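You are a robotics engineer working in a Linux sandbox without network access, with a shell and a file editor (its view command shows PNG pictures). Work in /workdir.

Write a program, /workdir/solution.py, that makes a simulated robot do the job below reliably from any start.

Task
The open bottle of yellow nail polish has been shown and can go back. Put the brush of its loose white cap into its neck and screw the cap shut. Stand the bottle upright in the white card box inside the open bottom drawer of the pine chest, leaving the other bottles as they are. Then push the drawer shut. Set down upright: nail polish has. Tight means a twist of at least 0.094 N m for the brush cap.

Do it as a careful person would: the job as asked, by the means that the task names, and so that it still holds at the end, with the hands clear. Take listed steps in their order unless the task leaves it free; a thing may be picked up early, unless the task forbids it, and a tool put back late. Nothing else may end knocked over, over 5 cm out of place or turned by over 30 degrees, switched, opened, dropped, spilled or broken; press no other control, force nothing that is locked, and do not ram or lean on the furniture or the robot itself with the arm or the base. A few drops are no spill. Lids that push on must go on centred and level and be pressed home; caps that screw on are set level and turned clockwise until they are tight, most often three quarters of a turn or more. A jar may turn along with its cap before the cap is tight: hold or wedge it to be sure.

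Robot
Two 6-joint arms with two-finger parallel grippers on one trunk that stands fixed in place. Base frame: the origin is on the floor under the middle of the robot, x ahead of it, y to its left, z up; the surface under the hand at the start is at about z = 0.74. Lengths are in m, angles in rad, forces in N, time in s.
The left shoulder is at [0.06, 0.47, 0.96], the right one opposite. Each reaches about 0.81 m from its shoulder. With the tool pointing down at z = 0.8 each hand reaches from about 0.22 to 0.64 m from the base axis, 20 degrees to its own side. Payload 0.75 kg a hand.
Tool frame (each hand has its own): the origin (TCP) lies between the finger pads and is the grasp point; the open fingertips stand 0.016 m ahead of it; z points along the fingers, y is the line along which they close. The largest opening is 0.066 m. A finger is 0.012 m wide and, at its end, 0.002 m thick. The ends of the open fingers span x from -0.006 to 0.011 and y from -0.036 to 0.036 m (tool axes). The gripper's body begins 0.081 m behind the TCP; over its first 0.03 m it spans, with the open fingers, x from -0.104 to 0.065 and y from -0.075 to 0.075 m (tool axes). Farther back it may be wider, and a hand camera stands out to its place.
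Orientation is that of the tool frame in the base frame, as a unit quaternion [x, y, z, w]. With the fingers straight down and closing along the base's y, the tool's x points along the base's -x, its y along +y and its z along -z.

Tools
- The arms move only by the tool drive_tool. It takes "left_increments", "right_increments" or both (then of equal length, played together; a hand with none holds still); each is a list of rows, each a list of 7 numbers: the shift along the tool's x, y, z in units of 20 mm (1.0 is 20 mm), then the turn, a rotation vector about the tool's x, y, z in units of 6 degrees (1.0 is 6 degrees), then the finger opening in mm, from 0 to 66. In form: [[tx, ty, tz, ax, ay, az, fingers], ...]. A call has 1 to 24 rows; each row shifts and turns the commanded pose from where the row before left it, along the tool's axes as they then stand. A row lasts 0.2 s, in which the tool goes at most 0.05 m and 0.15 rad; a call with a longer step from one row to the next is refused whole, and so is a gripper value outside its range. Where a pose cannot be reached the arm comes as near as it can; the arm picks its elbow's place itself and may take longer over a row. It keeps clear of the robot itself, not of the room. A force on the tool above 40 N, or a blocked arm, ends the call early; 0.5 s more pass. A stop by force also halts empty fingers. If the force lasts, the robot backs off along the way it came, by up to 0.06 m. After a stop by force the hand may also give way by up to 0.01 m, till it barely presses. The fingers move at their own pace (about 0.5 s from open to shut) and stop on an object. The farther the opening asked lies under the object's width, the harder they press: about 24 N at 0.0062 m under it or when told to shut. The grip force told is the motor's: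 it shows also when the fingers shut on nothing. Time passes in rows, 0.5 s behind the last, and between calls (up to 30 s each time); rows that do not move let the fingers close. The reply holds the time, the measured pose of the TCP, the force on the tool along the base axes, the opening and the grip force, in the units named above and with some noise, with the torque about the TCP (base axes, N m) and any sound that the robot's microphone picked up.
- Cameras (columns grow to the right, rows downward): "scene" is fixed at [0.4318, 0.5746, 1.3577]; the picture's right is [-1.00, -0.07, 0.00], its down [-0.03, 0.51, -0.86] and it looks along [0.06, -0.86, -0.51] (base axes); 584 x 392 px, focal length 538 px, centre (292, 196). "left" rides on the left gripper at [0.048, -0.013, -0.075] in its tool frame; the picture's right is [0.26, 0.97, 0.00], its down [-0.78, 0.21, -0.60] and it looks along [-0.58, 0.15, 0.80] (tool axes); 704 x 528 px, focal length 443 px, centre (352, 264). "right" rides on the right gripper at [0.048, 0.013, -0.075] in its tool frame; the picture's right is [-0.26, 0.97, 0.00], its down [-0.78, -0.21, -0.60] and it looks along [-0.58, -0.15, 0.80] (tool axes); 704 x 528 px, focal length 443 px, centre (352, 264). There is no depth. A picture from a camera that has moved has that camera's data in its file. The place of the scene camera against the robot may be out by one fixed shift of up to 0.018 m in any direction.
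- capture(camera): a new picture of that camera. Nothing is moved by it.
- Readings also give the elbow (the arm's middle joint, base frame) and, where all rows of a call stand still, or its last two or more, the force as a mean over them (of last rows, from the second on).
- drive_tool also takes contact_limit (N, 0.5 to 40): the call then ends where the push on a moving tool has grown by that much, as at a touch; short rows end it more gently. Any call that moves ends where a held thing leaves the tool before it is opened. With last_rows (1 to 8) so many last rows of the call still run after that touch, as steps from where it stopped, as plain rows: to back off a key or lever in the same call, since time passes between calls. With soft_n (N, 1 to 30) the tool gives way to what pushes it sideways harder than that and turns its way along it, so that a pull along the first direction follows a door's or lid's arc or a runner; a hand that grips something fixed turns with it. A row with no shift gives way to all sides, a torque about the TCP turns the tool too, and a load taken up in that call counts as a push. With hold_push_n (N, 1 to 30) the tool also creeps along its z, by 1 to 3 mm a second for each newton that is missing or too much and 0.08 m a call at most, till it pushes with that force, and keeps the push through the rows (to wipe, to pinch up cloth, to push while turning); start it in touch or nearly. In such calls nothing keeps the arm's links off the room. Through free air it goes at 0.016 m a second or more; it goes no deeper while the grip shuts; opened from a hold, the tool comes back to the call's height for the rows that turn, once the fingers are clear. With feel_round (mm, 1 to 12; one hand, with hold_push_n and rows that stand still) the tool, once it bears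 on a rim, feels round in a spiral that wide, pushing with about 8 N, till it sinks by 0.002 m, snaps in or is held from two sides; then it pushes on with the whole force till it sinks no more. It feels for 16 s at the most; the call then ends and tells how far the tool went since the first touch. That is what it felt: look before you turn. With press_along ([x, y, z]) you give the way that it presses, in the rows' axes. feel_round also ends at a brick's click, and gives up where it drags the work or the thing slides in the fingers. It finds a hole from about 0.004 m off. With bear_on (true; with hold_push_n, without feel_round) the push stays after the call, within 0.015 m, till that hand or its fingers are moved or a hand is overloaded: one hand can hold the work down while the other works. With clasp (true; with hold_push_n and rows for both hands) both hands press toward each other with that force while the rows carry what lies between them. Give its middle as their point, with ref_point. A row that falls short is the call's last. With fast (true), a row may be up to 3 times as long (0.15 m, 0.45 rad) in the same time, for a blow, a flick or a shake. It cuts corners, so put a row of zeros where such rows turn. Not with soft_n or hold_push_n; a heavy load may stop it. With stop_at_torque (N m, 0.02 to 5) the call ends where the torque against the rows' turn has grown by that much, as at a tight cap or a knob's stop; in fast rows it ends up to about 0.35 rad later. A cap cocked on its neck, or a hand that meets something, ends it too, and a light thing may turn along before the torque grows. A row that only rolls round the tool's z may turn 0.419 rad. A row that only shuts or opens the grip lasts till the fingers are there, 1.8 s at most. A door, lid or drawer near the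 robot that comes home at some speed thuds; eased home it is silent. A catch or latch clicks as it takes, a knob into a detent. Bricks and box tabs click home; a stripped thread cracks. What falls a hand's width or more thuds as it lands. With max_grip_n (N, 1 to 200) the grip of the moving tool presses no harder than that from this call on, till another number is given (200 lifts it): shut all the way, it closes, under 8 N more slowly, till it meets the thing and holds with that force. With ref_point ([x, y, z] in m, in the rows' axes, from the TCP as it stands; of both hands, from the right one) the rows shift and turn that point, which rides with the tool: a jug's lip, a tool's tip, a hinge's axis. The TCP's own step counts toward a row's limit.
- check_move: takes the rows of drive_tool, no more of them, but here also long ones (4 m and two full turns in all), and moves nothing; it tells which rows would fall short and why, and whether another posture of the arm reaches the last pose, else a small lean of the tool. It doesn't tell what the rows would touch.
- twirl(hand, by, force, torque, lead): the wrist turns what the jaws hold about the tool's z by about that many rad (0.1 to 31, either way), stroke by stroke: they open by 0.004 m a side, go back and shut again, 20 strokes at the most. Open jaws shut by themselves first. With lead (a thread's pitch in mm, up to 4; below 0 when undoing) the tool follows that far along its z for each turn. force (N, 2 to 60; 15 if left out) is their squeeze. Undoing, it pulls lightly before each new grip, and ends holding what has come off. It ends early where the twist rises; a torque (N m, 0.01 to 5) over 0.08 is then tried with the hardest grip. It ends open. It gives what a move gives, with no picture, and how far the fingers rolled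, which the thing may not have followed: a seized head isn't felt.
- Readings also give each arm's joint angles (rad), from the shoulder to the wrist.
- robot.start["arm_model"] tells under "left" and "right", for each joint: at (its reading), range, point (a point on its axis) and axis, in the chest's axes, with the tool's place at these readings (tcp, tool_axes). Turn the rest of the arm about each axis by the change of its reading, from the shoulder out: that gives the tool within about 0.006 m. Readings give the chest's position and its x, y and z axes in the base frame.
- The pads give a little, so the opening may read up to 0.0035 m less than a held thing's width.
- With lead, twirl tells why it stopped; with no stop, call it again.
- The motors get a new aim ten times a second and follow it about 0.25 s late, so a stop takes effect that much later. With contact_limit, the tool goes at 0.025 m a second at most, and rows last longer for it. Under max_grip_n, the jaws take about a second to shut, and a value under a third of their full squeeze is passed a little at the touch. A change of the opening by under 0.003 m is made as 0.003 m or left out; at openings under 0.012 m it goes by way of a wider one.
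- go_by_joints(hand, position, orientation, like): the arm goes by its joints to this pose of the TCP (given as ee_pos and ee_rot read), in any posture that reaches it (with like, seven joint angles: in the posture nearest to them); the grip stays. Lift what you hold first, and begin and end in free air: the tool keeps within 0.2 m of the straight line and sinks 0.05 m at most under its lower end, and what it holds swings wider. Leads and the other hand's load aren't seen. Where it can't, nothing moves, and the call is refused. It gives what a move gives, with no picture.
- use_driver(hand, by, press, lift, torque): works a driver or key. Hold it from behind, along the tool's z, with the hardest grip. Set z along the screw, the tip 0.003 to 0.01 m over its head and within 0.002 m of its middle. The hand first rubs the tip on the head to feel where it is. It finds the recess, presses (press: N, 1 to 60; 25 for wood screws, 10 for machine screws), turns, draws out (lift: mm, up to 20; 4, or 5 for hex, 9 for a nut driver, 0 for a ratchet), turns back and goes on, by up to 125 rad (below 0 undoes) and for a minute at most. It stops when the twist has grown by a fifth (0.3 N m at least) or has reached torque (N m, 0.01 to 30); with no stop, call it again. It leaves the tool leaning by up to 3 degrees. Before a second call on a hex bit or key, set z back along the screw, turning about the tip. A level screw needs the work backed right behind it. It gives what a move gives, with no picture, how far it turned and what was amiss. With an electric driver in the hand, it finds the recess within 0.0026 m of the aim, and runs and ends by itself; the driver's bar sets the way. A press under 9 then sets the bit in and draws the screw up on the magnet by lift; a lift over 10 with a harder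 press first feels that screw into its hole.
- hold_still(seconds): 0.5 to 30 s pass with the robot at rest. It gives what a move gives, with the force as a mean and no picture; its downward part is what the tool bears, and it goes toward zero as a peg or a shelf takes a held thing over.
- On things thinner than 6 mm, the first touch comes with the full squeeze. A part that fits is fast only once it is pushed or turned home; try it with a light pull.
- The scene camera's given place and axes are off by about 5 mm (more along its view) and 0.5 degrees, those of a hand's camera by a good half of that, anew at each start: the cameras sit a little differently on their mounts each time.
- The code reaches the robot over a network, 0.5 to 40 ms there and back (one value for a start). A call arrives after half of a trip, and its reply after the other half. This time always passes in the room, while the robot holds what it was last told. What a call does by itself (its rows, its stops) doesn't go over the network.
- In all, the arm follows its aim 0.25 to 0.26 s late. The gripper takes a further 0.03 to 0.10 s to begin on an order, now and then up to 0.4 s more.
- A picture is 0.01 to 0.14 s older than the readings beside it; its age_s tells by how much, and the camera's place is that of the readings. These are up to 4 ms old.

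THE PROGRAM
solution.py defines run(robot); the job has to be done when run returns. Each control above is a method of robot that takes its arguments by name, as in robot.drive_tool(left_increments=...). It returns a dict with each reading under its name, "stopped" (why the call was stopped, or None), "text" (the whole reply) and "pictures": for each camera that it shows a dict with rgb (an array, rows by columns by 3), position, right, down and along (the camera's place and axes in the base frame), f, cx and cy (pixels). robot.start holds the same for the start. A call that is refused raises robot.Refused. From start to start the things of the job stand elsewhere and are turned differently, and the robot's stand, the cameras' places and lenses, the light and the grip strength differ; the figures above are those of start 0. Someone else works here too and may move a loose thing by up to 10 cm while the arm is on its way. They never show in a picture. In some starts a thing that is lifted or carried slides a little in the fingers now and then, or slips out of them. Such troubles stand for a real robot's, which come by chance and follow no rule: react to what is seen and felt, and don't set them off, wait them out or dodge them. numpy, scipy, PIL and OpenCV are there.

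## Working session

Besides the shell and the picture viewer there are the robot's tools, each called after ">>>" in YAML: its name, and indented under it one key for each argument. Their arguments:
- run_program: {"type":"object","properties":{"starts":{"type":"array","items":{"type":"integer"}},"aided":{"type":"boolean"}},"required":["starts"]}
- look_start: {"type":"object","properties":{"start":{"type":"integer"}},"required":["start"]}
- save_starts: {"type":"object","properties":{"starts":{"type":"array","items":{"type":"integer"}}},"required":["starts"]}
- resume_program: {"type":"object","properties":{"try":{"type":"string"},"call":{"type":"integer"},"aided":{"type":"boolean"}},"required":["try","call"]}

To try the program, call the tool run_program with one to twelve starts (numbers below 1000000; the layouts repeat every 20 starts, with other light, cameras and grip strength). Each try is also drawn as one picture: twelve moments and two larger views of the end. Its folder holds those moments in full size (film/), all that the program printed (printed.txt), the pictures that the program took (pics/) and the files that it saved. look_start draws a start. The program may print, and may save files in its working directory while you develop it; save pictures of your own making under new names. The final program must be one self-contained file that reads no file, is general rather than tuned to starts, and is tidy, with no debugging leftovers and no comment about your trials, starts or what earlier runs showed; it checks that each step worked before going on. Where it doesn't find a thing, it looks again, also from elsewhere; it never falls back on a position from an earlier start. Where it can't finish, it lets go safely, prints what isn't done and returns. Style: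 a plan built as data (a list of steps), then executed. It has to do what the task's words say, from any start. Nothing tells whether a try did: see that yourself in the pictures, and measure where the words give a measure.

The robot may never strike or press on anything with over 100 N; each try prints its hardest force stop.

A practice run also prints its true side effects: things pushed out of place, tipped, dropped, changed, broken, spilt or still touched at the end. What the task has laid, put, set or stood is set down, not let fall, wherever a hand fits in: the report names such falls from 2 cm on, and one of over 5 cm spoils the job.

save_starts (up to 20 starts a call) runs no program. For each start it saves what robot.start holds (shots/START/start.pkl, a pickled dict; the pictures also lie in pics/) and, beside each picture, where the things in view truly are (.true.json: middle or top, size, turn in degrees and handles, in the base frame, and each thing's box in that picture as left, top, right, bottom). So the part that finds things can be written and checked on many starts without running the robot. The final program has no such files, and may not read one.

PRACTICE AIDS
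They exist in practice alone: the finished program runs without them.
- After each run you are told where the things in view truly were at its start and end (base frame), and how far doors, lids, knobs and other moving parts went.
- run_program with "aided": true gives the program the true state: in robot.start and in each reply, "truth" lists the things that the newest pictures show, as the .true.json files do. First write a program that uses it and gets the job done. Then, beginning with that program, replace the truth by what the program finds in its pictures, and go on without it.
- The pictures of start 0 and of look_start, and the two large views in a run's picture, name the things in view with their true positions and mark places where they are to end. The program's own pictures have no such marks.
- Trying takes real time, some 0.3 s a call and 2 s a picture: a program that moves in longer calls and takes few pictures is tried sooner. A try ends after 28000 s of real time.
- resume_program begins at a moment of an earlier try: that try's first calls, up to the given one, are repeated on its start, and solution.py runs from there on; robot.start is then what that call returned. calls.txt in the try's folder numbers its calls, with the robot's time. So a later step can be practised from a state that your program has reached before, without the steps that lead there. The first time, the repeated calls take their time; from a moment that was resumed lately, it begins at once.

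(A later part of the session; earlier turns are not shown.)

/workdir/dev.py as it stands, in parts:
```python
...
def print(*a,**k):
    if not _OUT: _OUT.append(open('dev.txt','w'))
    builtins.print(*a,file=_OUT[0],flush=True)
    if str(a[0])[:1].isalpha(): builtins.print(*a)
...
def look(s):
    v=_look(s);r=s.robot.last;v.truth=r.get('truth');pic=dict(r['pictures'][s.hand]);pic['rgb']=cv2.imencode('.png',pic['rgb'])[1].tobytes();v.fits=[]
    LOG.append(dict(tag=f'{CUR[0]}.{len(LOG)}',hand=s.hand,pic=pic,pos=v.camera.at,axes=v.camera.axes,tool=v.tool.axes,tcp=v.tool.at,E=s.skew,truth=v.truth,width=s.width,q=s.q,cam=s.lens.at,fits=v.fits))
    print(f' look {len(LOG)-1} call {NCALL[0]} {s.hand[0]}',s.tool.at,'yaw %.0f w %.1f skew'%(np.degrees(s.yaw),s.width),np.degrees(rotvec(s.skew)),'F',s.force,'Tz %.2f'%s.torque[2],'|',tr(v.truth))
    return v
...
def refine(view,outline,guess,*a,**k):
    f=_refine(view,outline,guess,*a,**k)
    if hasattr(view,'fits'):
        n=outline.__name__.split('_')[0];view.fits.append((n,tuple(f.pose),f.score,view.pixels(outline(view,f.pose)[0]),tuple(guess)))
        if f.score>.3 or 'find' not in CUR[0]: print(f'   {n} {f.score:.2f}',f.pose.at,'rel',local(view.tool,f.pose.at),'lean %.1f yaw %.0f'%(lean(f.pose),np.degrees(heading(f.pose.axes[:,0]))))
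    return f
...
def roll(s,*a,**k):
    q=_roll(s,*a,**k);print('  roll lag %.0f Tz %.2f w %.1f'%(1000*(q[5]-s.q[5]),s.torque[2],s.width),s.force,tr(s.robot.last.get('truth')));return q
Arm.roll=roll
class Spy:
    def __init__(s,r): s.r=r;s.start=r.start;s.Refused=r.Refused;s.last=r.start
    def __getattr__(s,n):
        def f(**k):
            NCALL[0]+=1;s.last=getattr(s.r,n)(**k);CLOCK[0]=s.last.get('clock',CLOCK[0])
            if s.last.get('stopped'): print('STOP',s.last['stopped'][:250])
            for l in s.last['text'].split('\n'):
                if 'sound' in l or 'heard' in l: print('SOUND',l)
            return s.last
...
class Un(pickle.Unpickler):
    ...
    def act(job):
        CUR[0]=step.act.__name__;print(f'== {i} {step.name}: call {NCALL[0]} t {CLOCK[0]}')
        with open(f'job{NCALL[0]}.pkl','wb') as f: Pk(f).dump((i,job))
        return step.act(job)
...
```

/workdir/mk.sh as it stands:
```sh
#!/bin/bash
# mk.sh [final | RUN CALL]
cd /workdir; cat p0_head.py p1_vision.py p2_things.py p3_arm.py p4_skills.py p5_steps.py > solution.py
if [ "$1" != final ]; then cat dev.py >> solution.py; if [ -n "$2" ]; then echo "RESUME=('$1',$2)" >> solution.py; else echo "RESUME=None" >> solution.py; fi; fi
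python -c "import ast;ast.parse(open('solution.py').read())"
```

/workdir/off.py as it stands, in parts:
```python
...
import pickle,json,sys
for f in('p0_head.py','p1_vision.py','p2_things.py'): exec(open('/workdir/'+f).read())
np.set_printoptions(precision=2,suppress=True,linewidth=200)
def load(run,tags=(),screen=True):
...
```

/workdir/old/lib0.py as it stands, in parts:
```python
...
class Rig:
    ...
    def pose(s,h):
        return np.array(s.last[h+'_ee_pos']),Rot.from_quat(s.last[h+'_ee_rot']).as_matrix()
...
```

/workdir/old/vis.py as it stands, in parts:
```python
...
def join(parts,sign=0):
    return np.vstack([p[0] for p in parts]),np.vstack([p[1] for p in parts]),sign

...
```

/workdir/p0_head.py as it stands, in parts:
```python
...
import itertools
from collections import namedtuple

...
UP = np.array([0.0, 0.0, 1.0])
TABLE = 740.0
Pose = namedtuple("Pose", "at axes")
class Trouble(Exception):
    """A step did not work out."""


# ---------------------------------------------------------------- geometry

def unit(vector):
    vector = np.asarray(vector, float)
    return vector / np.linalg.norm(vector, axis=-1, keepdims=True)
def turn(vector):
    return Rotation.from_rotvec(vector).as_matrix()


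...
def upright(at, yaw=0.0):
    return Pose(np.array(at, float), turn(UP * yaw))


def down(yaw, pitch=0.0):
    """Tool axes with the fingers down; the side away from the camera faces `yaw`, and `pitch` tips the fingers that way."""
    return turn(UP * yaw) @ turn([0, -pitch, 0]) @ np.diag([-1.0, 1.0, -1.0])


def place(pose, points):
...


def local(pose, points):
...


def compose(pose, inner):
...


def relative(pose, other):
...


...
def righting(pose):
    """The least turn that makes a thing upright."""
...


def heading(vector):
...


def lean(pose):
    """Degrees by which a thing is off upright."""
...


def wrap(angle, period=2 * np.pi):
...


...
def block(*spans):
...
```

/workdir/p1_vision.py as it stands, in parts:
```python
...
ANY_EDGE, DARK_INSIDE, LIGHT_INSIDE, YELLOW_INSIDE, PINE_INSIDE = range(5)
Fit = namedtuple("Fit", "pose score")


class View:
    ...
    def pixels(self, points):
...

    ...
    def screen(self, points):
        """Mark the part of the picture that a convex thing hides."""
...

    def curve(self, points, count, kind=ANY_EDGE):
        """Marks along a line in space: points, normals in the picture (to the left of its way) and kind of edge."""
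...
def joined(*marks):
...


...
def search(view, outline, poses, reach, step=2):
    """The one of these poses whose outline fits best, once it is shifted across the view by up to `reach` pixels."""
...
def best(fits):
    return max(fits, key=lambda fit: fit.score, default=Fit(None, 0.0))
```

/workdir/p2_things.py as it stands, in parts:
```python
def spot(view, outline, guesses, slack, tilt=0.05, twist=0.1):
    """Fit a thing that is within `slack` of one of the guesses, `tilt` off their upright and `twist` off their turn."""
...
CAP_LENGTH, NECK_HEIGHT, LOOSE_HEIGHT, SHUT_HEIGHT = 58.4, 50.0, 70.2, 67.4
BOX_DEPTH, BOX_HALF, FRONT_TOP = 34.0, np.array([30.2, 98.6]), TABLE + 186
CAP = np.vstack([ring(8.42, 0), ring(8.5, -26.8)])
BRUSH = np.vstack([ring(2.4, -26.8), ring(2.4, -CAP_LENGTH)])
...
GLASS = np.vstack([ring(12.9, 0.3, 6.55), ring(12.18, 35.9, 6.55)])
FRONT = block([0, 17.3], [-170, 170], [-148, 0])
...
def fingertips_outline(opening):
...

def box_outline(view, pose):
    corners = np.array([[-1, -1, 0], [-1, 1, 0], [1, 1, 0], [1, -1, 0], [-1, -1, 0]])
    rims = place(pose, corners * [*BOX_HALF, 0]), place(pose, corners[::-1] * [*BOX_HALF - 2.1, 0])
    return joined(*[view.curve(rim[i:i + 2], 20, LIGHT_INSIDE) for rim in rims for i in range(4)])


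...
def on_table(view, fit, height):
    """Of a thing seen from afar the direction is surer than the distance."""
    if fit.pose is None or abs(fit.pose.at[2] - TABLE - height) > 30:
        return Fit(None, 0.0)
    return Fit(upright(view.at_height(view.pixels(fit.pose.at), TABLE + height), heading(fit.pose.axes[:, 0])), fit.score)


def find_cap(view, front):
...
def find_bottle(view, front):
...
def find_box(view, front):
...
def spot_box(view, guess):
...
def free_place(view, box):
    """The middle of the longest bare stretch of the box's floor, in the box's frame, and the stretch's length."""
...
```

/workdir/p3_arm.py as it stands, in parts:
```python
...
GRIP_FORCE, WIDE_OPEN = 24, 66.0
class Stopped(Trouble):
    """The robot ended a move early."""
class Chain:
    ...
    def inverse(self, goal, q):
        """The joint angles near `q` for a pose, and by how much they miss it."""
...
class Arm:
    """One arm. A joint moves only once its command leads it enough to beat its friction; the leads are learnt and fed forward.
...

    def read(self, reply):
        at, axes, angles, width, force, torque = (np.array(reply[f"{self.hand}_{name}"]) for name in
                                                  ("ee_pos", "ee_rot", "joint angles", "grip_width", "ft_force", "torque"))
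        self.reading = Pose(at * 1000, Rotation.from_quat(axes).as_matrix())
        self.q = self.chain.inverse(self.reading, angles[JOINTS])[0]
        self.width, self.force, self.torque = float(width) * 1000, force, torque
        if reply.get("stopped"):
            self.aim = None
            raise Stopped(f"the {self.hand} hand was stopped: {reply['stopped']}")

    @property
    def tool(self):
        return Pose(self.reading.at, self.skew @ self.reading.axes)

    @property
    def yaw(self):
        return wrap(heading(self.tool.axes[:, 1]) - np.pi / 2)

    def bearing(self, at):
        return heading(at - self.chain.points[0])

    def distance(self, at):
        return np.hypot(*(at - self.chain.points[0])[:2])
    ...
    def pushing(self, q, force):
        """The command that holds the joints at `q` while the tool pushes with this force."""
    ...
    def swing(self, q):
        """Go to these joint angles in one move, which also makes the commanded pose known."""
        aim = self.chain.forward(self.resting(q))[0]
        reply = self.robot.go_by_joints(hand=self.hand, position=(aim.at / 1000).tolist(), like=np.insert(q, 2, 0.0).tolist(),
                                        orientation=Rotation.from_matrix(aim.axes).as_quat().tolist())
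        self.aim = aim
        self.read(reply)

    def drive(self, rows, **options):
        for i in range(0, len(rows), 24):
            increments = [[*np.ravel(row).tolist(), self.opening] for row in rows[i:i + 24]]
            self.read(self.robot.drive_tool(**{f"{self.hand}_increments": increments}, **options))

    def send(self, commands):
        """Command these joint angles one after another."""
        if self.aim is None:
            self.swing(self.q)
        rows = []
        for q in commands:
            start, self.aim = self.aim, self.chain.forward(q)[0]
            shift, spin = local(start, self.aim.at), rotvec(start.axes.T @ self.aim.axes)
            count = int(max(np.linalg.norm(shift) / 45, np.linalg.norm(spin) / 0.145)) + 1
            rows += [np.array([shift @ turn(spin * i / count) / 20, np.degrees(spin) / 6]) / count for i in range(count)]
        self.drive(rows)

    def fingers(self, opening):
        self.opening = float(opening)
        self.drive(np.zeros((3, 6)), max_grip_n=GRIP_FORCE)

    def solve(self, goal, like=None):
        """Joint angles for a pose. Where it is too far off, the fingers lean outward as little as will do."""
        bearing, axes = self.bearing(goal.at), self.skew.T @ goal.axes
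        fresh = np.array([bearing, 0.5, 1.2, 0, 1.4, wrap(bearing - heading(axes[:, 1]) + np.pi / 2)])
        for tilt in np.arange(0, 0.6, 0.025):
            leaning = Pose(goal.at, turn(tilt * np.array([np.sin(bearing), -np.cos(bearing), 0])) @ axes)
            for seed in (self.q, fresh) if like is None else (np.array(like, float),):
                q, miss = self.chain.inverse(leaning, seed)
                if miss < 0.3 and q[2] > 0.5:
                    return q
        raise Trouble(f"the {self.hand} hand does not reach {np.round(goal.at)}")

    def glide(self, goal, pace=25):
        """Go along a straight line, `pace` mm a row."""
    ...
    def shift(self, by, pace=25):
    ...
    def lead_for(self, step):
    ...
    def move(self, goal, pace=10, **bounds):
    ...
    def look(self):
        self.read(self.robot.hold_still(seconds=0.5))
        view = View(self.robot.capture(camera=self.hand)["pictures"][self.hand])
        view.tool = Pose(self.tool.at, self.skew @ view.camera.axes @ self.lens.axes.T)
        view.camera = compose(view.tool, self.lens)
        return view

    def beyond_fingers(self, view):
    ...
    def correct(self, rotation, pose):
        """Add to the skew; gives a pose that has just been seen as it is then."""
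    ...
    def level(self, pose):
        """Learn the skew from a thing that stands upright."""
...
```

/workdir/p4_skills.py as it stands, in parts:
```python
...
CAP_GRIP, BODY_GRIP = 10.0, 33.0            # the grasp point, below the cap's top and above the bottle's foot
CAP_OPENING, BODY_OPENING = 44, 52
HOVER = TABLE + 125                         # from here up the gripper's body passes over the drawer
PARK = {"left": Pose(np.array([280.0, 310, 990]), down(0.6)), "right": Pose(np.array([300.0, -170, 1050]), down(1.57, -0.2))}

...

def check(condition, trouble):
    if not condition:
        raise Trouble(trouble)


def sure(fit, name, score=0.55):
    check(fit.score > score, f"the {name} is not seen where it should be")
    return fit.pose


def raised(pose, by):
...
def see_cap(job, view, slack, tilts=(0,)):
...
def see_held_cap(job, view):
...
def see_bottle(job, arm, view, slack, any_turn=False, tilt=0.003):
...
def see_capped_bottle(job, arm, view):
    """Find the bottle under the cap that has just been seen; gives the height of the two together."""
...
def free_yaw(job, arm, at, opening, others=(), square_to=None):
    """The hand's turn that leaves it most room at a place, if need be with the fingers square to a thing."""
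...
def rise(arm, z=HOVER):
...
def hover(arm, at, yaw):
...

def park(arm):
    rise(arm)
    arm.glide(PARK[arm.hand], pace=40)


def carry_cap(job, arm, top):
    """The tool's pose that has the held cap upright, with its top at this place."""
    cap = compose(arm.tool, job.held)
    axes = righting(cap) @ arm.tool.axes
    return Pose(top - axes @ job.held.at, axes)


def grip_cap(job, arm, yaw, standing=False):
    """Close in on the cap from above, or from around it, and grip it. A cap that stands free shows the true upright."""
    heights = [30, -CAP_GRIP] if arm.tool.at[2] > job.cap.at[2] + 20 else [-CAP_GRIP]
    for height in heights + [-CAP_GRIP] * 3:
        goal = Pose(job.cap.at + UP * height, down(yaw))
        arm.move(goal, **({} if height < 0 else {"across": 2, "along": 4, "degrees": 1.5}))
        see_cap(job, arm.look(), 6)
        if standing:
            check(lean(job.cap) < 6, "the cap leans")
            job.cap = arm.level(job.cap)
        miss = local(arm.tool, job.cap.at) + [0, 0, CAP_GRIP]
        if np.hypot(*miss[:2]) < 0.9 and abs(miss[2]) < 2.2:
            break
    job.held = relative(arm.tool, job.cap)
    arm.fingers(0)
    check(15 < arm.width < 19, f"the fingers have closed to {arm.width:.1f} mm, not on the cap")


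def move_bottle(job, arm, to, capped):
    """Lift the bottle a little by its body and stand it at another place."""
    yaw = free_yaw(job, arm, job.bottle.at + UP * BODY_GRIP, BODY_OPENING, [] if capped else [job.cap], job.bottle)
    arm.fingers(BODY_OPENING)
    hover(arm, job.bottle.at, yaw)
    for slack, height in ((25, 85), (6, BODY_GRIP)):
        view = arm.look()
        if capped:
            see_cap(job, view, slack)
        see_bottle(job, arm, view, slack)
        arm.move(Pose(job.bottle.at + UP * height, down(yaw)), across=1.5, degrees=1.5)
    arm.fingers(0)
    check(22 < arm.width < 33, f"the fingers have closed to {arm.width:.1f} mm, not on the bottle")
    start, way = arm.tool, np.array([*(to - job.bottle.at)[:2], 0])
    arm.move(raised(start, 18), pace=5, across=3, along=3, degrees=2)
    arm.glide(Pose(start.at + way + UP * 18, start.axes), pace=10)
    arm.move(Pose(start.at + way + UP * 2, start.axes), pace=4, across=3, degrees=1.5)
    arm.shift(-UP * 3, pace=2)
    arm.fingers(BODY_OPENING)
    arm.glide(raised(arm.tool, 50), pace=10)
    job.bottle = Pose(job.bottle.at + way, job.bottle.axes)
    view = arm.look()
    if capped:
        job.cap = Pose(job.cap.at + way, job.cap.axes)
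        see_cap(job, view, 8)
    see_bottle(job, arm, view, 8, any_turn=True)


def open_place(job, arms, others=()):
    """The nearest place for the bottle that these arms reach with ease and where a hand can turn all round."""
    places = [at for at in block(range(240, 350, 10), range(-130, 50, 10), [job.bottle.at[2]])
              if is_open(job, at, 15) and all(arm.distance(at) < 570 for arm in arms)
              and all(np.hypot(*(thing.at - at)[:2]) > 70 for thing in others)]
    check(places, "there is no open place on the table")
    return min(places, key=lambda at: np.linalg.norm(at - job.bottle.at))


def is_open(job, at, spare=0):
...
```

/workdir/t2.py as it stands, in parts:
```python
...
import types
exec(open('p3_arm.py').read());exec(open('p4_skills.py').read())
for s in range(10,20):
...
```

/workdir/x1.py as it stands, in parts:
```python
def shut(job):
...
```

View /workdir/v/a.png

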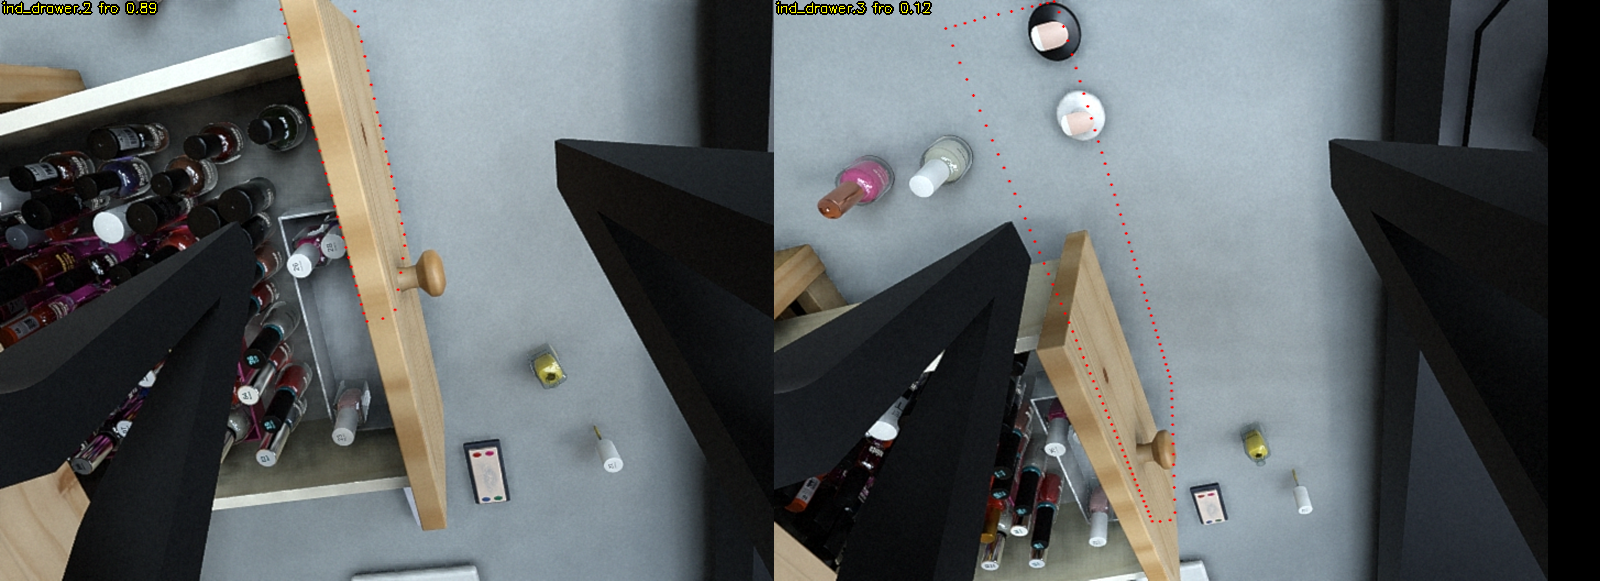

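```bash
cd /workdir && cat > t1.py <<'E'
from off import *
import time
def front_outline(view, pose):
    corners = place(pose, FRONT)
    hull = cv2.convexHull(view.pixels(corners).astype(np.float32), returnPoints=False).ravel()
    return joined(*[view.curve(corners[[a, b]], 120 // len(hull), PINE_INSIDE) for a, b in zip(hull, np.roll(hull, -1))])
def find_front(view):
    return best(spot_front(view, search(view, front_outline, [upright([x, y, FRONT_TOP], yaw) for x, yaw in block(range(360, 600, 20), (-0.08, 0, 0.08))], 12, 4)) for y in range(-400, -90, 25))
def spot_front(view, guess):
    return refine(view, front_outline, guess, [20, 20, 10, 0.05, 0.05, 0.1], (20, 14, 10, 6, 4, 3, 2))
for run in ['021_start%d'%s for s in range(100,108)]:
  for v in load(run,('find_drawer',)):
    t=time.time()
    fits=[spot_front(v, search(v, front_outline, [upright([x, y, FRONT_TOP], yaw) for x, yaw in block(range(360, 600, 20), (-0.08, 0, 0.08))], 12, 4)) for y in range(-400, -90, 25)]
    f=best(fits);bad=best(g for g in fits if np.linalg.norm(g.pose.at-f.pose.at)>12)
    print(run,v.tag,'%.2f'%f.score,f.pose.at,'lean %.1f'%lean(f.pose),'2nd %.2f'%bad.score,[np.array(o['handles'][0])*1000+[22,0,56] for o in v.truth if o['name']=='bottom drawer'],'%.1fs'%(time.time()-t))
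E
python t1.py
```

```text
021_start100 find_drawer.2 0.97 [ 485.76 -246.87  928.9 ] lean 2.1 2nd 0.67 [array([ 477., -248.,  926.])] 0.6s
021_start100 find_drawer.3 0.97 [ 481.33 -251.45  924.13] lean 0.7 2nd 0.66 [array([ 477., -248.,  926.])] 0.6s
021_start100 find_drawer.4 0.96 [ 475.35 -246.29  926.35] lean 0.9 2nd 0.39 [array([ 477., -248.,  926.])] 0.6s
021_start101 find_drawer.2 0.96 [ 476.06 -269.51  924.99] lean 3.1 2nd 0.67 [array([ 477., -247.,  926.])] 0.6s
021_start101 find_drawer.3 0.97 [ 474.34 -251.64  923.79] lean 1.2 2nd 0.75 [array([ 477., -247.,  926.])] 0.6s
021_start101 find_drawer.4 0.95 [ 484.34 -252.67  926.15] lean 1.2 2nd 0.39 [array([ 477., -247.,  926.])] 0.6s
021_start102 find_drawer.2 0.99 [ 439.52 -198.2   925.81] lean 3.6 2nd 0.64 [array([ 427., -198.,  926.])] 0.6s
021_start102 find_drawer.3 0.97 [ 428.71 -195.73  925.44] lean 0.1 2nd 0.67 [array([ 427., -198.,  926.])] 0.6s
021_start102 find_drawer.4 0.97 [ 427.43 -188.32  924.46] lean 0.8 2nd 0.60 [array([ 427., -198.,  926.])] 0.6s
021_start103 find_drawer.2 0.71 [ 420.26 -257.85  934.  ] lean 5.2 2nd 0.69 [array([ 427., -248.,  926.])] 0.6s
021_start103 find_drawer.3 0.96 [ 446.2  -242.55  941.83] lean 3.9 2nd 0.57 [array([ 427., -248.,  926.])] 0.6s
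021_start104 find_drawer.2 0.97 [ 479.7  -293.28  921.88] lean 0.4 2nd 0.52 [array([ 477., -298.,  926.])] 0.6s
021_start104 find_drawer.3 0.97 [ 477.4  -298.31  925.6 ] lean 0.2 2nd 0.67 [array([ 477., -298.,  926.])] 0.6s
021_start104 find_drawer.4 0.95 [ 477.7  -299.03  925.49] lean 0.1 2nd 0.37 [array([ 477., -298.,  926.])] 0.6s
021_start105 find_drawer.2 0.97 [ 480.96 -202.95  924.94] lean 1.6 2nd 0.66 [array([ 477., -198.,  926.])] 0.6s
021_start105 find_drawer.3 0.97 [ 477.3  -199.3   924.87] lean 0.2 2nd 0.77 [array([ 477., -198.,  926.])] 0.6s
021_start105 find_drawer.4 0.97 [ 480.24 -195.28  925.31] lean 0.5 2nd 0.36 [array([ 477., -198.,  926.])] 0.6s
021_start106 find_drawer.2 0.97 [ 473.89 -243.66  925.2 ] lean 2.6 2nd 0.60 [array([ 477., -248.,  926.])] 0.6s
021_start106 find_drawer.3 0.97 [ 480.19 -248.77  926.19] lean 0.4 2nd 0.66 [array([ 477., -248.,  926.])] 0.6s
021_start106 find_drawer.4 0.98 [ 474.48 -251.45  926.35] lean 0.5 2nd 0.45 [array([ 477., -248.,  926.])] 0.6s
021_start107 find_drawer.2 0.98 [ 480.44 -240.94  927.98] lean 2.4 2nd 0.63 [array([ 477., -248.,  926.])] 0.6s
021_start107 find_drawer.3 1.00 [ 478.9  -243.59  924.22] lean 2.2 2nd 0.81 [array([ 477., -248.,  926.])] 0.6s
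021_start107 find_drawer.4 1.00 [ 483.62 -242.75  933.22] lean 2.2 2nd 0.68 [array([ 477., -248.,  926.])] 0.6s
021_start107 find_drawer.5 0.97 [ 480.22 -248.36  925.32] lean 0.1 2nd 0.67 [array([ 477., -248.,  926.])] 0.6s
021_start107 find_drawer.6 0.97 [ 473.48 -247.65  925.91] lean 0.7 2nd 0.38 [array([ 477., -248.,  926.])] 0.6s
```

```bash
cd /workdir && cp p3_arm.py old/p3_v1.py && cp p4_skills.py old/p4_v1.py && cp p5_steps.py old/p5_v1.py && python - <<'E'
def sub(fn,a,b,end=None):
    s=open(fn).read()
    if end: i=s.index(a);a=s[i:s.index(end,i+1)]
    assert a in s,(fn,a)
    open(fn,'w').write(s.replace(a,b))
sub('p2_things.py','def front_outline','''def front_outline(view, pose):
    corners = place(pose, FRONT)
    hull = cv2.convexHull(view.pixels(corners).astype(np.float32), returnPoints=False).ravel()
    return joined(*[view.curve(corners[[a, b]], 20, PINE_INSIDE) for a, b in zip(hull, np.roll(hull, -1))])


''','def box_outline')
sub('p2_things.py','def find_front','''def find_front(view):
    rows = [[upright([x, y, FRONT_TOP], yaw) for x, yaw in block(range(360, 600, 20), (-0.08, 0, 0.08))] for y in range(-400, -90, 25)]
    return best(spot_front(view, search(view, front_outline, poses, 12, 4)) for poses in rows)


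''','def spot_front')
sub('p1_vision.py','Fit = namedtuple("Fit", "pose score")\n','Fit = namedtuple("Fit", "pose score")\nNOTHING = Fit(None, 0.0)\n')
sub('p1_vision.py','default=Fit(None, 0.0)','default=NOTHING')
sub('p2_things.py','return Fit(None, 0.0)','return NOTHING')
# arm
sub('p3_arm.py','    def read(self, reply):','''    def call(self, control, **arguments):
        try:
            reply = getattr(self.robot, control)(**arguments)
        except self.robot.Refused as refusal:
            raise Trouble(f"the {self.hand} hand's move was refused: {refusal}") from None
        self.read(reply)
        if reply["stopped"]:
            self.aim = None
            raise Stopped(reply["stopped"])

    def read(self, reply):''')
sub('p3_arm.py','''        if reply.get("stopped"):
            self.aim = None
            raise Stopped(f"the {self.hand} hand was stopped: {reply['stopped']}")
''','')
sub('p3_arm.py','''        self.width, self.force, self.torque = float(width) * 1000, force, torque
''','''        self.width, self.force, self.twist = float(width) * 1000, force, -torque @ self.reading.axes[:, 2]
''')
sub('p3_arm.py','    def bearing(self, at):','''    @property
    def grips(self):
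        return self.opening == 0 and self.width > 10

    def bearing(self, at):''')
sub('p3_arm.py','        reply = self.robot.go_by_joints','''        self.call("go_by_joints", hand=self.hand, position=(aim.at / 1000).tolist(), like=np.insert(q, 2, 0.0).tolist(),
                  orientation=Rotation.from_matrix(aim.axes).as_quat().tolist())
        self.aim = aim

''','    def drive(')
sub('p3_arm.py','self.read(self.robot.drive_tool(**{f"{self.hand}_increments": increments}, **options))','self.call("drive_tool", **{f"{self.hand}_increments": increments}, **options)')
sub('p3_arm.py','''        self.drive(rows)

''','''        self.drive(rows)
        check(np.linalg.norm(self.aim.at - self.reading.at) < 45, f"the {self.hand} hand does not follow")

''')
sub('p3_arm.py','self.read(self.robot.hold_still(seconds=0.5))','self.call("hold_still", seconds=0.5)')
sub('p3_arm.py','''        fresh = np.array([bearing, 0.5, 1.2, 0, 1.4, wrap(bearing - heading(axes[:, 1]) + np.pi / 2)])
''','''        from_above = np.array([bearing, 0.5, 1.2, 0, 1.4, wrap(bearing - heading(axes[:, 1]) + np.pi / 2)])
''')
sub('p3_arm.py','(self.q, fresh)','(self.q, from_above)')
sub('p0_head.py','''    """A step did not work out."""
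''','''    """A step did not work out."""


def check(condition, trouble):
    if not condition:
        raise Trouble(trouble)
''')
sub('p4_skills.py','def check(condition','','def sure(')
sub('p4_skills.py','PARK = {','''PARK = {"left": Pose(np.array([280.0, 310, 990]), down(0.6)), "right": Pose(np.array([300.0, -300, 1050]), down(1.57, -0.2))}
PARK_JOINTS = {"left": (-0.6, -0.3, 2.1, 0, 1.3, -1.2), "right": (0.6, -0.2, 1.7, 0, 1.5, -1.0)}


class Job:
    """The arms, and what is known of the things."""

    def __init__(self, robot):
        self.arms = self.left, self.right = Arm(robot, "left"), Arm(robot, "right")
        self.worker = self.right            # the hand that has the cap in its care
        self.front = self.box = self.berth = self.cap = self.bottle = None
        self.held = None                    # the cap's pose in that hand, while it is there
        self.capped = self.aloft = self.tight = False


''','def sure(')
sub('p4_skills.py','def park(arm):','''def park(arm):
    fingers = arm.tool.axes[:, 2]
    if fingers[2] > -0.5:
        arm.shift(-70 * fingers, pace=15)
        arm.shift(-70 * fingers + 60 * UP)
        arm.swing(arm.solve(PARK[arm.hand], like=PARK_JOINTS[arm.hand]))
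    elif np.linalg.norm(arm.tool.at - PARK[arm.hand].at) > 20:
        rise(arm)
        arm.glide(PARK[arm.hand], pace=40)


def look_from(job, arm, at, yaw, pitch=0.0):
    park(job.left if arm is job.right else job.right)
    arm.glide(Pose(np.array(at, float), down(yaw, pitch)), pace=40)
    view = arm.beyond_fingers(arm.look())
    if arm.grips:
        view.screen(place(compose(view.tool, job.held), np.vstack([CAP, GLASS - UP * SHUT_HEIGHT if job.aloft else BRUSH])))
    return view


def release(job, arm, opening):
    arm.fingers(opening)
    if arm is job.worker:
        job.held = None


''','def carry_cap')
sub('p4_skills.py','''    job.held = relative(arm.tool, job.cap)
    arm.fingers(0)
''','''    check(np.hypot(*miss[:2]) < 2.5, "the fingers do not line up with the cap")
    job.worker, job.held = arm, relative(arm.tool, job.cap)
    arm.fingers(0)
''')
sub('p4_skills.py','def move_bottle','''def see_on_table(job, arm, slack):
    """Look at the bottle as it stands on the table, with its cap if that is on."""
    view = arm.look()
    if job.capped:
        job.cap = upright(job.bottle.at + UP * LOOSE_HEIGHT)
        see_cap(job, view, slack)
        job.cap = arm.level(job.cap) if lean(job.cap) > 2 else job.cap
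        return see_capped_bottle(job, arm, view)
    see_bottle(job, arm, view, slack, any_turn=True)


def move_bottle(job, arm, to):
    """Lift the bottle a little by its body and stand it at another place."""
    others = [] if job.capped or job.held else [job.cap]
    park(job.left if arm is job.right else job.right)
    arm.fingers(BODY_OPENING)
    hover(arm, job.bottle.at, free_yaw(job, arm, job.bottle.at + UP * BODY_GRIP, BODY_OPENING, others, job.bottle))
    for slack, height in (25, 85), (6, BODY_GRIP):
        see_on_table(job, arm, slack)
        yaw = arm.yaw + wrap(heading(job.bottle.axes[:, 0]) - arm.yaw, np.pi / 2)
        arm.move(Pose(job.bottle.at + UP * height, down(yaw)), across=1.2, degrees=1.5)
    arm.fingers(0)
    check(22 < arm.width < 33, f"the fingers have closed to {arm.width:.1f} mm, not on the bottle")
    start, way = arm.tool, np.array([*(to - job.bottle.at)[:2], 0])
    arm.move(raised(start, 12), pace=4, across=3, along=3, degrees=2)
    arm.glide(Pose(start.at + way + UP * 12, start.axes), pace=10)
    arm.move(Pose(start.at + way + UP * 2, start.axes), pace=4, across=3, degrees=1.5)
    arm.shift(-UP * 3, pace=2)
    arm.fingers(BODY_OPENING)
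    arm.glide(raised(arm.tool, 50), pace=10)
    job.bottle = Pose(job.bottle.at + way, job.bottle.axes)
    see_on_table(job, arm, 8)


''','def open_place')
sub('p4_skills.py','''        job.cap = arm.level(job.cap) if lean(job.cap) > 2 else job.cap
''','')
E
cat >> p4_skills.py <<'E'


def set_down(job, arm):
    """Lower whatever a hand holds onto the table below it, and let go."""
    if arm.grips:
        height = BODY_GRIP if arm.width > 21 else (SHUT_HEIGHT if job.capped else CAP_LENGTH) - CAP_GRIP
        arm.shift(UP * min(0, TABLE + height - arm.tool.at[2]), pace=5)
    if arm.opening == 0:
        release(job, arm, BODY_OPENING)


def withdraw(job):
    """Bring the hands back up from whatever they were at. Only a cap that is off the bottle is kept."""
    for arm in job.arms:
        if job.capped or not (arm.grips and arm.width < 21):
            set_down(job, arm)
        if arm.tool.axes[2, 2] > -0.5:
            park(arm)
        rise(arm)
    job.aloft = False
E
cat > p5_steps.py <<'E'


# ---------------------------------------------------------------- the steps

def get_ready(job):
    """Park the hands, and find from their own fingertips where their cameras sit."""
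    for arm in job.arms:
        arm.fingers(WIDE_OPEN)
        for aside in 0, -50, 50:
            arm.glide(Pose(PARK[arm.hand].at + [aside, 0, 0], PARK[arm.hand].axes), pace=40)
            view = arm.look()
            fit = refine(view, fingertips_outline(arm.width), view.tool, [9, 9, 9, 1e-5, 1e-5, 1e-5], (30, 20, 10, 5, 3, 2))
            if fit.score > 0.6:
                break
        arm.lens = Pose(local(sure(fit, "fingertip"), view.camera.at), arm.lens.axes)


def find_drawer(job):
    """Two looks at the drawer's front tell its place, and the skew of the right hand."""
    arm = job.right
    for viewpoint in ((340, -430, 1120), 1.2), ((390, -330, 1100), 1.57, -0.2), ((330, -260, 1100), 0.0, -0.1):
        fit = find_front(look_from(job, arm, *viewpoint))
        if fit.score > 0.88:
            break
    job.front, looks = arm.level(sure(fit, "drawer", 0.8)), []
    for along in -130, 20:
        view = look_from(job, arm, place(job.front, [-70, along, 140]), 1.57)
        job.front = arm.level(sure(spot_front(view, job.front), "drawer", 0.8))
        looks.append((arm.tool.at, job.front.at - arm.tool.at))
    (first, seen_first), (second, seen_second) = looks
    job.front = arm.correct(turn(UP * wrap(heading(second - first) - heading(seen_first - seen_second))), job.front)


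def survey_box(job):
    """Gives the view in which the card box was found."""
    for x, y in (55, -70), (65, -40), (45, -100):
        view = look_from(job, job.right, place(job.front, [x, y, 115]), 1.57, -0.05)
        view.screen(place(job.front, FRONT))
        fit = find_box(view, job.front)
        if fit.score > 0.7:
            break
    job.box = sure(fit, "card box", 0.6)
    return view


def find_berth(job):
    job.berth, length = free_place(survey_box(job), job.box)
    check(length > 45, "there is no free place in the card box")


def find_things(job):
    """Find the bottle on the table, and its cap unless that is in a hand."""
    viewpoints = [(job.right, (300, -170, 1050), 1.57, -0.2), (job.right, (270, -120, 1020), 0.6, -0.1),
                  (job.right, (330, -90, 1000), 2.6, -0.1), (job.right, (300, -330, 1060), 1.57, -0.3),
                  (job.right, (290, -40, 1000), 1.57, -0.1), (job.left, (300, 220, 1030), -1.57, -0.2)]
    withdraw(job)
    cap = bottle = NOTHING
    for arm, *viewpoint in viewpoints:
        view = look_from(job, arm, *viewpoint)
        bottle = best([bottle, find_bottle(view, job.front)])
        cap = Fit(job.cap, 1.0) if job.held else best([cap, find_cap(view, job.front)])
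        if cap.score > 0.8 and bottle.score > 0.65:
            break
    job.cap, job.bottle = sure(cap, "cap", 0.7), sure(bottle, "bottle")
    job.capped = job.capped and np.hypot(*(job.cap.at - job.bottle.at)[:2]) < 30


def fetch_bottle(job):
    """Choose the hand for the cap. If the bottle is too far for it, the other hand brings the bottle nearer."""
    if job.capped:
        return
    if not job.held:
        job.worker = min(job.arms, key=lambda arm: (arm.distance(job.cap.at) > 595, arm.distance(job.bottle.at) > 580, arm is job.left))
    helper = job.left if job.worker is job.right else job.right
    if job.worker.distance(job.bottle.at) > 580:
        move_bottle(job, helper, open_place(job, job.arms, [] if job.held else [job.cap]))
    park(helper)


def pick_up_cap(job):
    arm = job.worker
    if job.capped or job.held:
        return
    yaw = free_yaw(job, arm, job.cap.at - UP * CAP_GRIP, CAP_OPENING, [job.bottle])
    arm.fingers(CAP_OPENING)
    hover(arm, job.cap.at, yaw)
    see_cap(job, arm.look(), 25)
    job.cap = arm.level(job.cap)
    grip_cap(job, arm, yaw, standing=True)
    rise(arm)
    see_held_cap(job, arm.look())


def insert_brush(job):
    """Lower the cap stage by stage, each time lined up afresh with the neck, and let it settle on the thread."""
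    arm = job.worker
    if job.capped:
        return
    hover(arm, job.bottle.at, free_yaw(job, arm, job.bottle.at + UP * (LOOSE_HEIGHT - CAP_GRIP), CAP_OPENING))
    view = arm.look()
    see_held_cap(job, view)
    job.bottle = upright(job.bottle.at, heading(job.bottle.axes[:, 0]))
    see_bottle(job, arm, view, 25, any_turn=True)
    for height, allowed in (126, 3.0), (112, 1.0), (102, 0.8), (88, 1.2), (81, 1.0):
        for _ in range(4):
            depth = job.held.at[2]
            arm.move(carry_cap(job, arm, job.bottle.at + UP * height), pace=4, across=allowed / 2, along=2)
            view = arm.look()
            see_held_cap(job, view)
            see_bottle(job, arm, view, 4)
            check(job.held.at[2] > depth - 2.5, "the brush has caught on the neck")
            neck = local(job.cap, place(job.bottle, [0, 0, NECK_HEIGHT]))
            if np.hypot(*neck[:2]) < allowed:
                break
        check(np.hypot(*neck[:2]) < 2 * allowed, "the brush does not line up with the neck")
    arm.glide(carry_cap(job, arm, job.bottle.at + UP * (LOOSE_HEIGHT + 2)), pace=2)
    release(job, arm, CAP_OPENING)
    job.capped = True
    excess = see_on_table(job, arm, 8) - LOOSE_HEIGHT
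    job.capped = excess < 2
    check(job.capped, f"the cap sits {excess:.1f} mm too high")


def make_room(job):
    """Move the bottle to where the right hand can turn all round it."""
    arm = job.right if job.right.distance(job.bottle.at) < 580 else job.left
    if not is_open(job, job.bottle.at):
        move_bottle(job, arm, open_place(job, {arm, job.right}))
    park(job.left)


def screw_down(job):
    """Turn the cap under a light press, stroke by stroke, until the thread has drawn it well down."""
    arm, press = job.right, -UP * 8
    yaw = arm.bearing(job.cap.at) + 2.8
    if np.hypot(*(arm.tool.at - job.cap.at)[:2]) > 8 or arm.tool.at[2] > HOVER - 10:
        arm.fingers(CAP_OPENING)
        hover(arm, job.cap.at, yaw)
        see_on_table(job, arm, 25)
    for _ in range(4):
        grip_cap(job, arm, yaw)
        arm.send([arm.pushing(arm.q, press * part) for part in (0.5, 1, 1)])
        arm.roll(arm.q, 5.6, press)
        arm.send([arm.pushing(arm.q, press * part) for part in (0.5, 0, 0)])
        view = arm.look()
        see_held_cap(job, view)
        if see_capped_bottle(job, arm, view) < LOOSE_HEIGHT - 1.2:
            return
        release(job, arm, CAP_OPENING)
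    raise Trouble("the cap does not screw down")


def hold_out(job):
    """Lift the bottle by its cap and offer it, upright and square, to the left hand."""
    arm = job.right
    if job.left.opening == 0:
        job.left.fingers(WIDE_OPEN)
    park(job.left)
    if not job.aloft:
        arm.glide(raised(arm.tool, 15), pace=4)
        view = arm.look()
        see_held_cap(job, view)
        job.capped = False
        check(see_capped_bottle(job, arm, view) < LOOSE_HEIGHT, "the bottle has not come up with the cap")
        job.capped = job.aloft = True
        rise(arm)
    for _ in range(3):
        spin = wrap(2.4 - arm.yaw)
        spin -= wrap(heading(job.bottle.axes[:, 0]) + spin, np.pi / 2)
        arm.move(carry_cap(job, arm, np.array([300.0, 0, 960]), spin), pace=25, across=3, along=4, degrees=1)
        view = arm.look()
        see_held_cap(job, view)
        see_capped_bottle(job, arm, view)
        if lean(job.cap) < 2.5 and abs(wrap(heading(job.bottle.axes[:, 0]), np.pi / 2)) < 0.1:
            return


def hold_body(job):
    """The left hand takes the bottle's body from the side."""
    def beside(distance, above=0):
        return Pose(job.bottle.at + [0, 6 + distance, 17 + above], down(np.pi / 2, -np.pi / 2))

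    arm = job.left
    arm.fingers(WIDE_OPEN)
    arm.skew = np.eye(3)
    arm.swing(arm.solve(beside(140, 60), like=(0.8, 0.5, 2.1, -0.8, -1.2, -2.8)))
    for slack, distance, above in (25, 90, 25), (8, 40, 5):
        arm.move(beside(distance, above), across=3, along=3, degrees=1.5)
        see_bottle(job, arm, arm.look(), slack, tilt=0.05)
        job.bottle = arm.level(job.bottle)
    arm.move(beside(0), across=0.8, degrees=1)
    arm.fingers(0)
    if not 23 < arm.width < 27:
        arm.fingers(WIDE_OPEN)
        raise Trouble("the left fingers have not closed on the bottle's sides")


def tighten(job):
    """Turn on until the twist stays well above the wrist's own friction: then the cap is tight, and the fingers slip on it."""
    arm, stride = job.right, 0.12
    for _ in range(3):
        if job.tight:
            return
        release(job, arm, CAP_OPENING)
        q, idle, twists = arm.roll(arm.q, -2.9 - arm.q[5]), [], []
        for _ in range(5):
            q = arm.roll(q, stride)
            idle.append(arm.twist)
        see_cap(job, arm.look(), 8)
        grip_cap(job, arm, arm.yaw)
        q = arm.q
        while q[5] < 2.9 and not job.tight:
            q = arm.roll(q, stride)
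            twists.append(arm.twist - np.mean(idle))
            job.tight = len(twists) >= 7 and np.median(twists[-7:]) > 0.085
    check(job.tight, "the cap does not get tight")


def take_back(job):
    """Grip the cap afresh, turned as the box needs it, and let the left hand go."""
    arm = job.right
    release(job, arm, CAP_OPENING)
    see_cap(job, arm.look(), 8)
    grip_cap(job, arm, np.pi)
    job.left.fingers(WIDE_OPEN)


def stand_in_box(job):
    def over(height):
        return carry_cap(job, arm, place(job.box, job.berth) + UP * (SHUT_HEIGHT + height), wrap(np.pi - arm.yaw))

    arm = job.right
    park(job.left)
    view = arm.look()
    see_held_cap(job, view)
    check(see_capped_bottle(job, arm, view) < SHUT_HEIGHT + 1.5, "the cap is not shut")
    rise(arm, over(160).at[2])
    for height in 160, 90, 45, 10:
        arm.move(over(height), pace=20 if height > 100 else 6, across=2, along=2.5, degrees=1.2)
        view = arm.beyond_fingers(arm.look())
        see_held_cap(job, view)
        view.screen(place(job.cap, GLASS - UP * SHUT_HEIGHT))
        fit = spot_box(view, job.box) if height > 20 else NOTHING
        if fit.score > 0.55:
            job.box = fit.pose
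        elif height > 100:
            survey_box(job)
            arm.glide(over(height), pace=20)
    arm.glide(over(-2), pace=2)
    release(job, arm, 30)
    job.aloft = False


def check_berth(job):
    arm, foot = job.right, place(job.box, job.berth)
    for height in 50, 90:
        job.cap = upright(foot + UP * SHUT_HEIGHT)
        arm.glide(Pose(job.cap.at + UP * height, arm.tool.axes), pace=5)
        fit = spot(arm.look(), cap_outline, [job.cap], 10, 0.08, 1e-4)
        if fit.score > 0.55 and lean(fit.pose) < 6 and all(abs(local(job.box, fit.pose.at - foot + job.box.at) - UP * SHUT_HEIGHT) < [15, 20, 8]):
            return rise(arm, FRONT_TOP + 70)
    raise Trouble("the bottle does not stand in the box")


def shut_drawer(job):
    """Push on the front beside the knob, a little at a time, until the force has risen well over that of the sliding."""
    arm, way = job.right, job.front.axes[:, 0]
    axes, start = down(heading(way), 1.4), place(job.front, [-45, -65, -45])
    if arm.tool.axes[2, 2] < -0.5:
        arm.glide(Pose(place(job.front, [-110, -60, 90]), down(0)), pace=40)
        arm.fingers(0)
        arm.swing(arm.solve(Pose(start - way * 30 + UP * 120, axes), like=(0.6, 0.6, 2.5, 0.8, -1.4, 0)))
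        arm.move(Pose(start, axes), across=3, along=3, degrees=2)
    q, pushed, forces, rise_in_force = arm.q, (arm.tool.at - start) @ way, [], 0
    try:
        while rise_in_force < 6:
            places = pushed + np.arange(1, 5) * (1 if rise_in_force < 2.5 else 0.4)
            path = [q := arm.chain.inverse(Pose(start + way * along, arm.skew.T @ axes), q)[0] for along in places]
            arm.send([step + arm.lead_for(np.sign(path[-1] - path[0])) for step in path])
            pushed = places[-1]
            forces.append(-arm.force @ way)
            rise_in_force = forces[-1] - np.median(forces[-12:]) if len(forces) > 25 else 0
            check(pushed < 400, "the drawer is not felt")
    except Stopped:
        check(pushed > 100, "the drawer sticks")


def clear_hands(job):
    for arm in job.arms:
        park(arm)
        arm.fingers(WIDE_OPEN)


# ---------------------------------------------------------------- the plan

def always(job):
    return True


def never(job):
    return False


def right_has_bottle(job):
    return job.aloft and job.right.grips


def left_has_bottle(job):
    return job.aloft and job.left.grips


# After a setback the work is taken up again at the last step, up to the failed one, that can start from how things are.
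Step = namedtuple("Step", "name act can_restart")
PLAN = [
    Step("get the hands ready", get_ready, always),
    Step("find the drawer", find_drawer, always),
    Step("find a place in the card box", find_berth, always),
    Step("find the bottle and its cap", find_things, always),
    Step("bring the bottle within reach", fetch_bottle, never),
    Step("pick up the cap", pick_up_cap, never),
    Step("put the brush into the neck", insert_brush, never),
    Step("make room around the bottle", make_room, never),
    Step("screw the cap down", screw_down, never),
    Step("lift the bottle", hold_out, right_has_bottle),
    Step("hold the bottle with the left hand", hold_body, never),
    Step("tighten the cap", tighten, left_has_bottle),
    Step("take the bottle back", take_back, left_has_bottle),
    Step("stand the bottle in the card box", stand_in_box, right_has_bottle),
    Step("see that the bottle stands in the box", check_berth, always),
    Step("push the drawer shut", shut_drawer, always),
    Step("take the hands away", clear_hands, always),
]
SETBACKS_A_STEP = 3


def take_stock(job):
    reply = job.left.robot.hold_still(seconds=0.5)
    for arm in job.arms:
        arm.read(reply)
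        arm.aim = None
    if not job.worker.grips:
        job.held = None


def give_up(job, steps):
    print("Not done: " + "; ".join(step.name for step in steps))


def execute(job, index=0):
    setbacks = Counter()
    while index < len(PLAN):
        step = PLAN[index]
        try:
            step.act(job)
            index += 1
        except Trouble as trouble:
            print(f"Could not {step.name}: {trouble}")
            take_stock(job)
            setbacks[step.name] += 1
            if setbacks[step.name] > SETBACKS_A_STEP:
                return give_up(job, PLAN[index:])
            while not PLAN[index].can_restart(job):
                index -= 1
    print("The bottle is shut tight and stands in the card box, and the drawer is shut.")


def run(robot):
    execute(Job(robot))
E
python - <<'E'
import os;os.chdir('/workdir')
def sub(fn,a,b,end=None):
    s=open(fn).read()
    if end: i=s.index(a);a=s[i:s.index(end,i+1)]
    assert a in s,(fn,a)
    open(fn,'w').write(s.replace(a,b))
sub('p0_head.py','from collections import namedtuple','from collections import Counter, namedtuple')
sub('p4_skills.py','def carry_cap','''def carry_cap(job, arm, top, spin=0.0):
    """The tool's pose that has the held cap upright, turned by `spin`, with its top at this place."""
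    axes = turn(UP * spin) @ righting(compose(arm.tool, job.held)) @ arm.tool.axes
    return Pose(top - axes @ job.held.at, axes)


''','def grip_cap')
sub('p5_steps.py','''    job.berth, length = free_place(survey_box(job), job.box)
''','''    view = survey_box(job)
    job.berth, length = free_place(view, job.box)
''')
sub('dev.py',"'Tz %.2f'%s.torque[2]","'Tz %.2f G %.0f'%(s.twist,s.robot.grip[s.hand])")
sub('dev.py',"s.torque[2],s.width),s.force","s.twist,s.width),s.force")
sub('dev.py',"s.last=r.start\n","s.last=r.start;s.grip={'left':0,'right':0}\n")
sub('dev.py',"            if s.last.get('stopped')","            for h in s.grip: s.grip[h]=s.last.get(h+'_grasp_force',s.grip[h])\n            if CUR[0]=='shut_drawer' and 'right_ft_force' in s.last: print('  push',np.array(s.last['right_ee_pos'])*1000,s.last['right_ft_force'])\n            if s.last.get('stopped')")
sub('dev.py',"        if f.score>.3 or 'find' not in CUR[0]: print","        if f.score>(.55 if n in('box','front') else .3 if 'find' in CUR[0] else 0): print")
E
grep -n "like=" p4_skills.py p5_steps.py old/p5_v1.py | cut -c1-170; python - <<'E'
import pickle,numpy as np
L=pickle.load(open('/workdir/runs/020_start7/log.pkl','rb'))
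for e in L[:3]: print(e['hand'],e['tcp'].round(),e['q'].round(2))
E
cat > t3.py <<'E'
from off import *
import types
exec(open('p3_arm.py').read());exec(open('p4_skills.py').read())
job=Job(types.SimpleNamespace(start=pickle.load(open('shots/0/start.pkl','rb'))))
for a in job.arms: print(a.hand,a.q,a.solve(PARK[a.hand]),a.solve(PARK[a.hand],like=PARK_JOINTS[a.hand]))
E
python t3.py
```

```text
p4_skills.py:99:        arm.swing(arm.solve(PARK[arm.hand], like=PARK_JOINTS[arm.hand]))
p5_steps.py:187:    arm.swing(arm.solve(beside(140, 60), like=(0.8, 0.5, 2.1, -0.8, -1.2, -2.8)))
p5_steps.py:273:        arm.swing(arm.solve(Pose(start - way * 30 + UP * 120, axes), like=(0.6, 0.6, 2.5, 0.8, -1.4, 0)))
old/p5_v1.py:170:    arm.swing(arm.solve(beside(140, 60), like=(0.8, 0.5, 2.1, -0.8, -1.2, -2.8)))
old/p5_v1.py:202:    job.left.swing(job.left.solve(PARK["left"], like=(0.6, -0.3, 2.1, 0, 1.3, 1.2)))
old/p5_v1.py:239:    arm.swing(arm.solve(Pose(start - way * 30 + UP * 120, axes), like=(0.6, 0.6, 2.5, 0.8, -1.4, 0)))
left [279. 310. 988.] [ 0.63 -0.25  2.09  0.    1.32  1.22]
right [ 300. -171. 1047.] [ 0.96  0.2   1.37 -0.12  1.75 -0.63]
right [ 390. -330. 1098.] [ 0.5   0.06  1.38 -0.18  1.79 -1.11]
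left [0.99 0.71 0.75 0.   1.7  0.99] [ 0.63 -0.26  2.08  0.    1.32  1.23] [ 0.63 -0.26  2.08  0.    1.32  1.23]
right [ 0.66 -0.07  1.66  0.    1.55  0.66] [ 0.72 -0.13  1.77 -0.15  1.64 -0.85] [ 0.72 -0.13  1.77 -0.15  1.64 -0.85]
```

```bash
cd /workdir && cat > ed.py <<'E'
import os;os.chdir('/workdir')
def sub(fn,a,b,end=None):
    s=open(fn).read()
    if end: i=s.index(a);a=s[i:s.index(end,i+1)]
    assert a in s,(fn,a)
    open(fn,'w').write(s.replace(a,b))
E
python - <<'E'
from ed import *
sub('p3_arm.py','    def solve(self','''    def from_above(self, goal):
        """Rough joint angles for a pose with the fingers down."""
        bearing, side = self.bearing(goal.at), np.sign(self.chain.axes[0, 2])
        return np.array([side * bearing, 0.5, 1.2, 0, 1.4, side * wrap(bearing - heading(goal.axes[:, 1]) + np.pi / 2)])

    def solve(self, goal, like=None):
        """Joint angles for a pose. Where it is too far off, the fingers lean outward as little as will do."""
        bearing, axes = self.bearing(goal.at), self.skew.T @ goal.axes
        for tilt in np.arange(0, 0.6, 0.025):
            leaning = Pose(goal.at, turn(tilt * np.array([np.sin(bearing), -np.cos(bearing), 0])) @ axes)
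            for seed in (self.q, self.from_above(goal)) if like is None else (np.array(like, float),):
''','                q, miss = self.chain.inverse(leaning')
sub('p4_skills.py','PARK_JOINTS = ','','\n\nclass Job')
sub('p4_skills.py','like=PARK_JOINTS[arm.hand]','like=arm.from_above(PARK[arm.hand])')
sub('t3.py','like=PARK_JOINTS[a.hand])','like=a.from_above(PARK[a.hand])),a.from_above(PARK[a.hand])')
E
python t3.py; ./mk.sh; python -m pyflakes solution.py 2>&1 | head
```

```text
left [0.99 0.71 0.75 0.   1.7  0.99] [ 0.63 -0.26  2.08  0.    1.32  1.23] [ 0.63 -0.26  2.08  0.    1.32  1.23] [0.63 0.5  1.2  0.   1.4  1.23]
right [ 0.66 -0.07  1.66  0.    1.55  0.66] [ 0.72 -0.13  1.77 -0.15  1.64 -0.85] [ 0.72 -0.13  1.77 -0.15  1.64 -0.85] [ 0.62  0.5   1.2   0.    1.4  -0.95]
python3.13: No module named pyflakes
```

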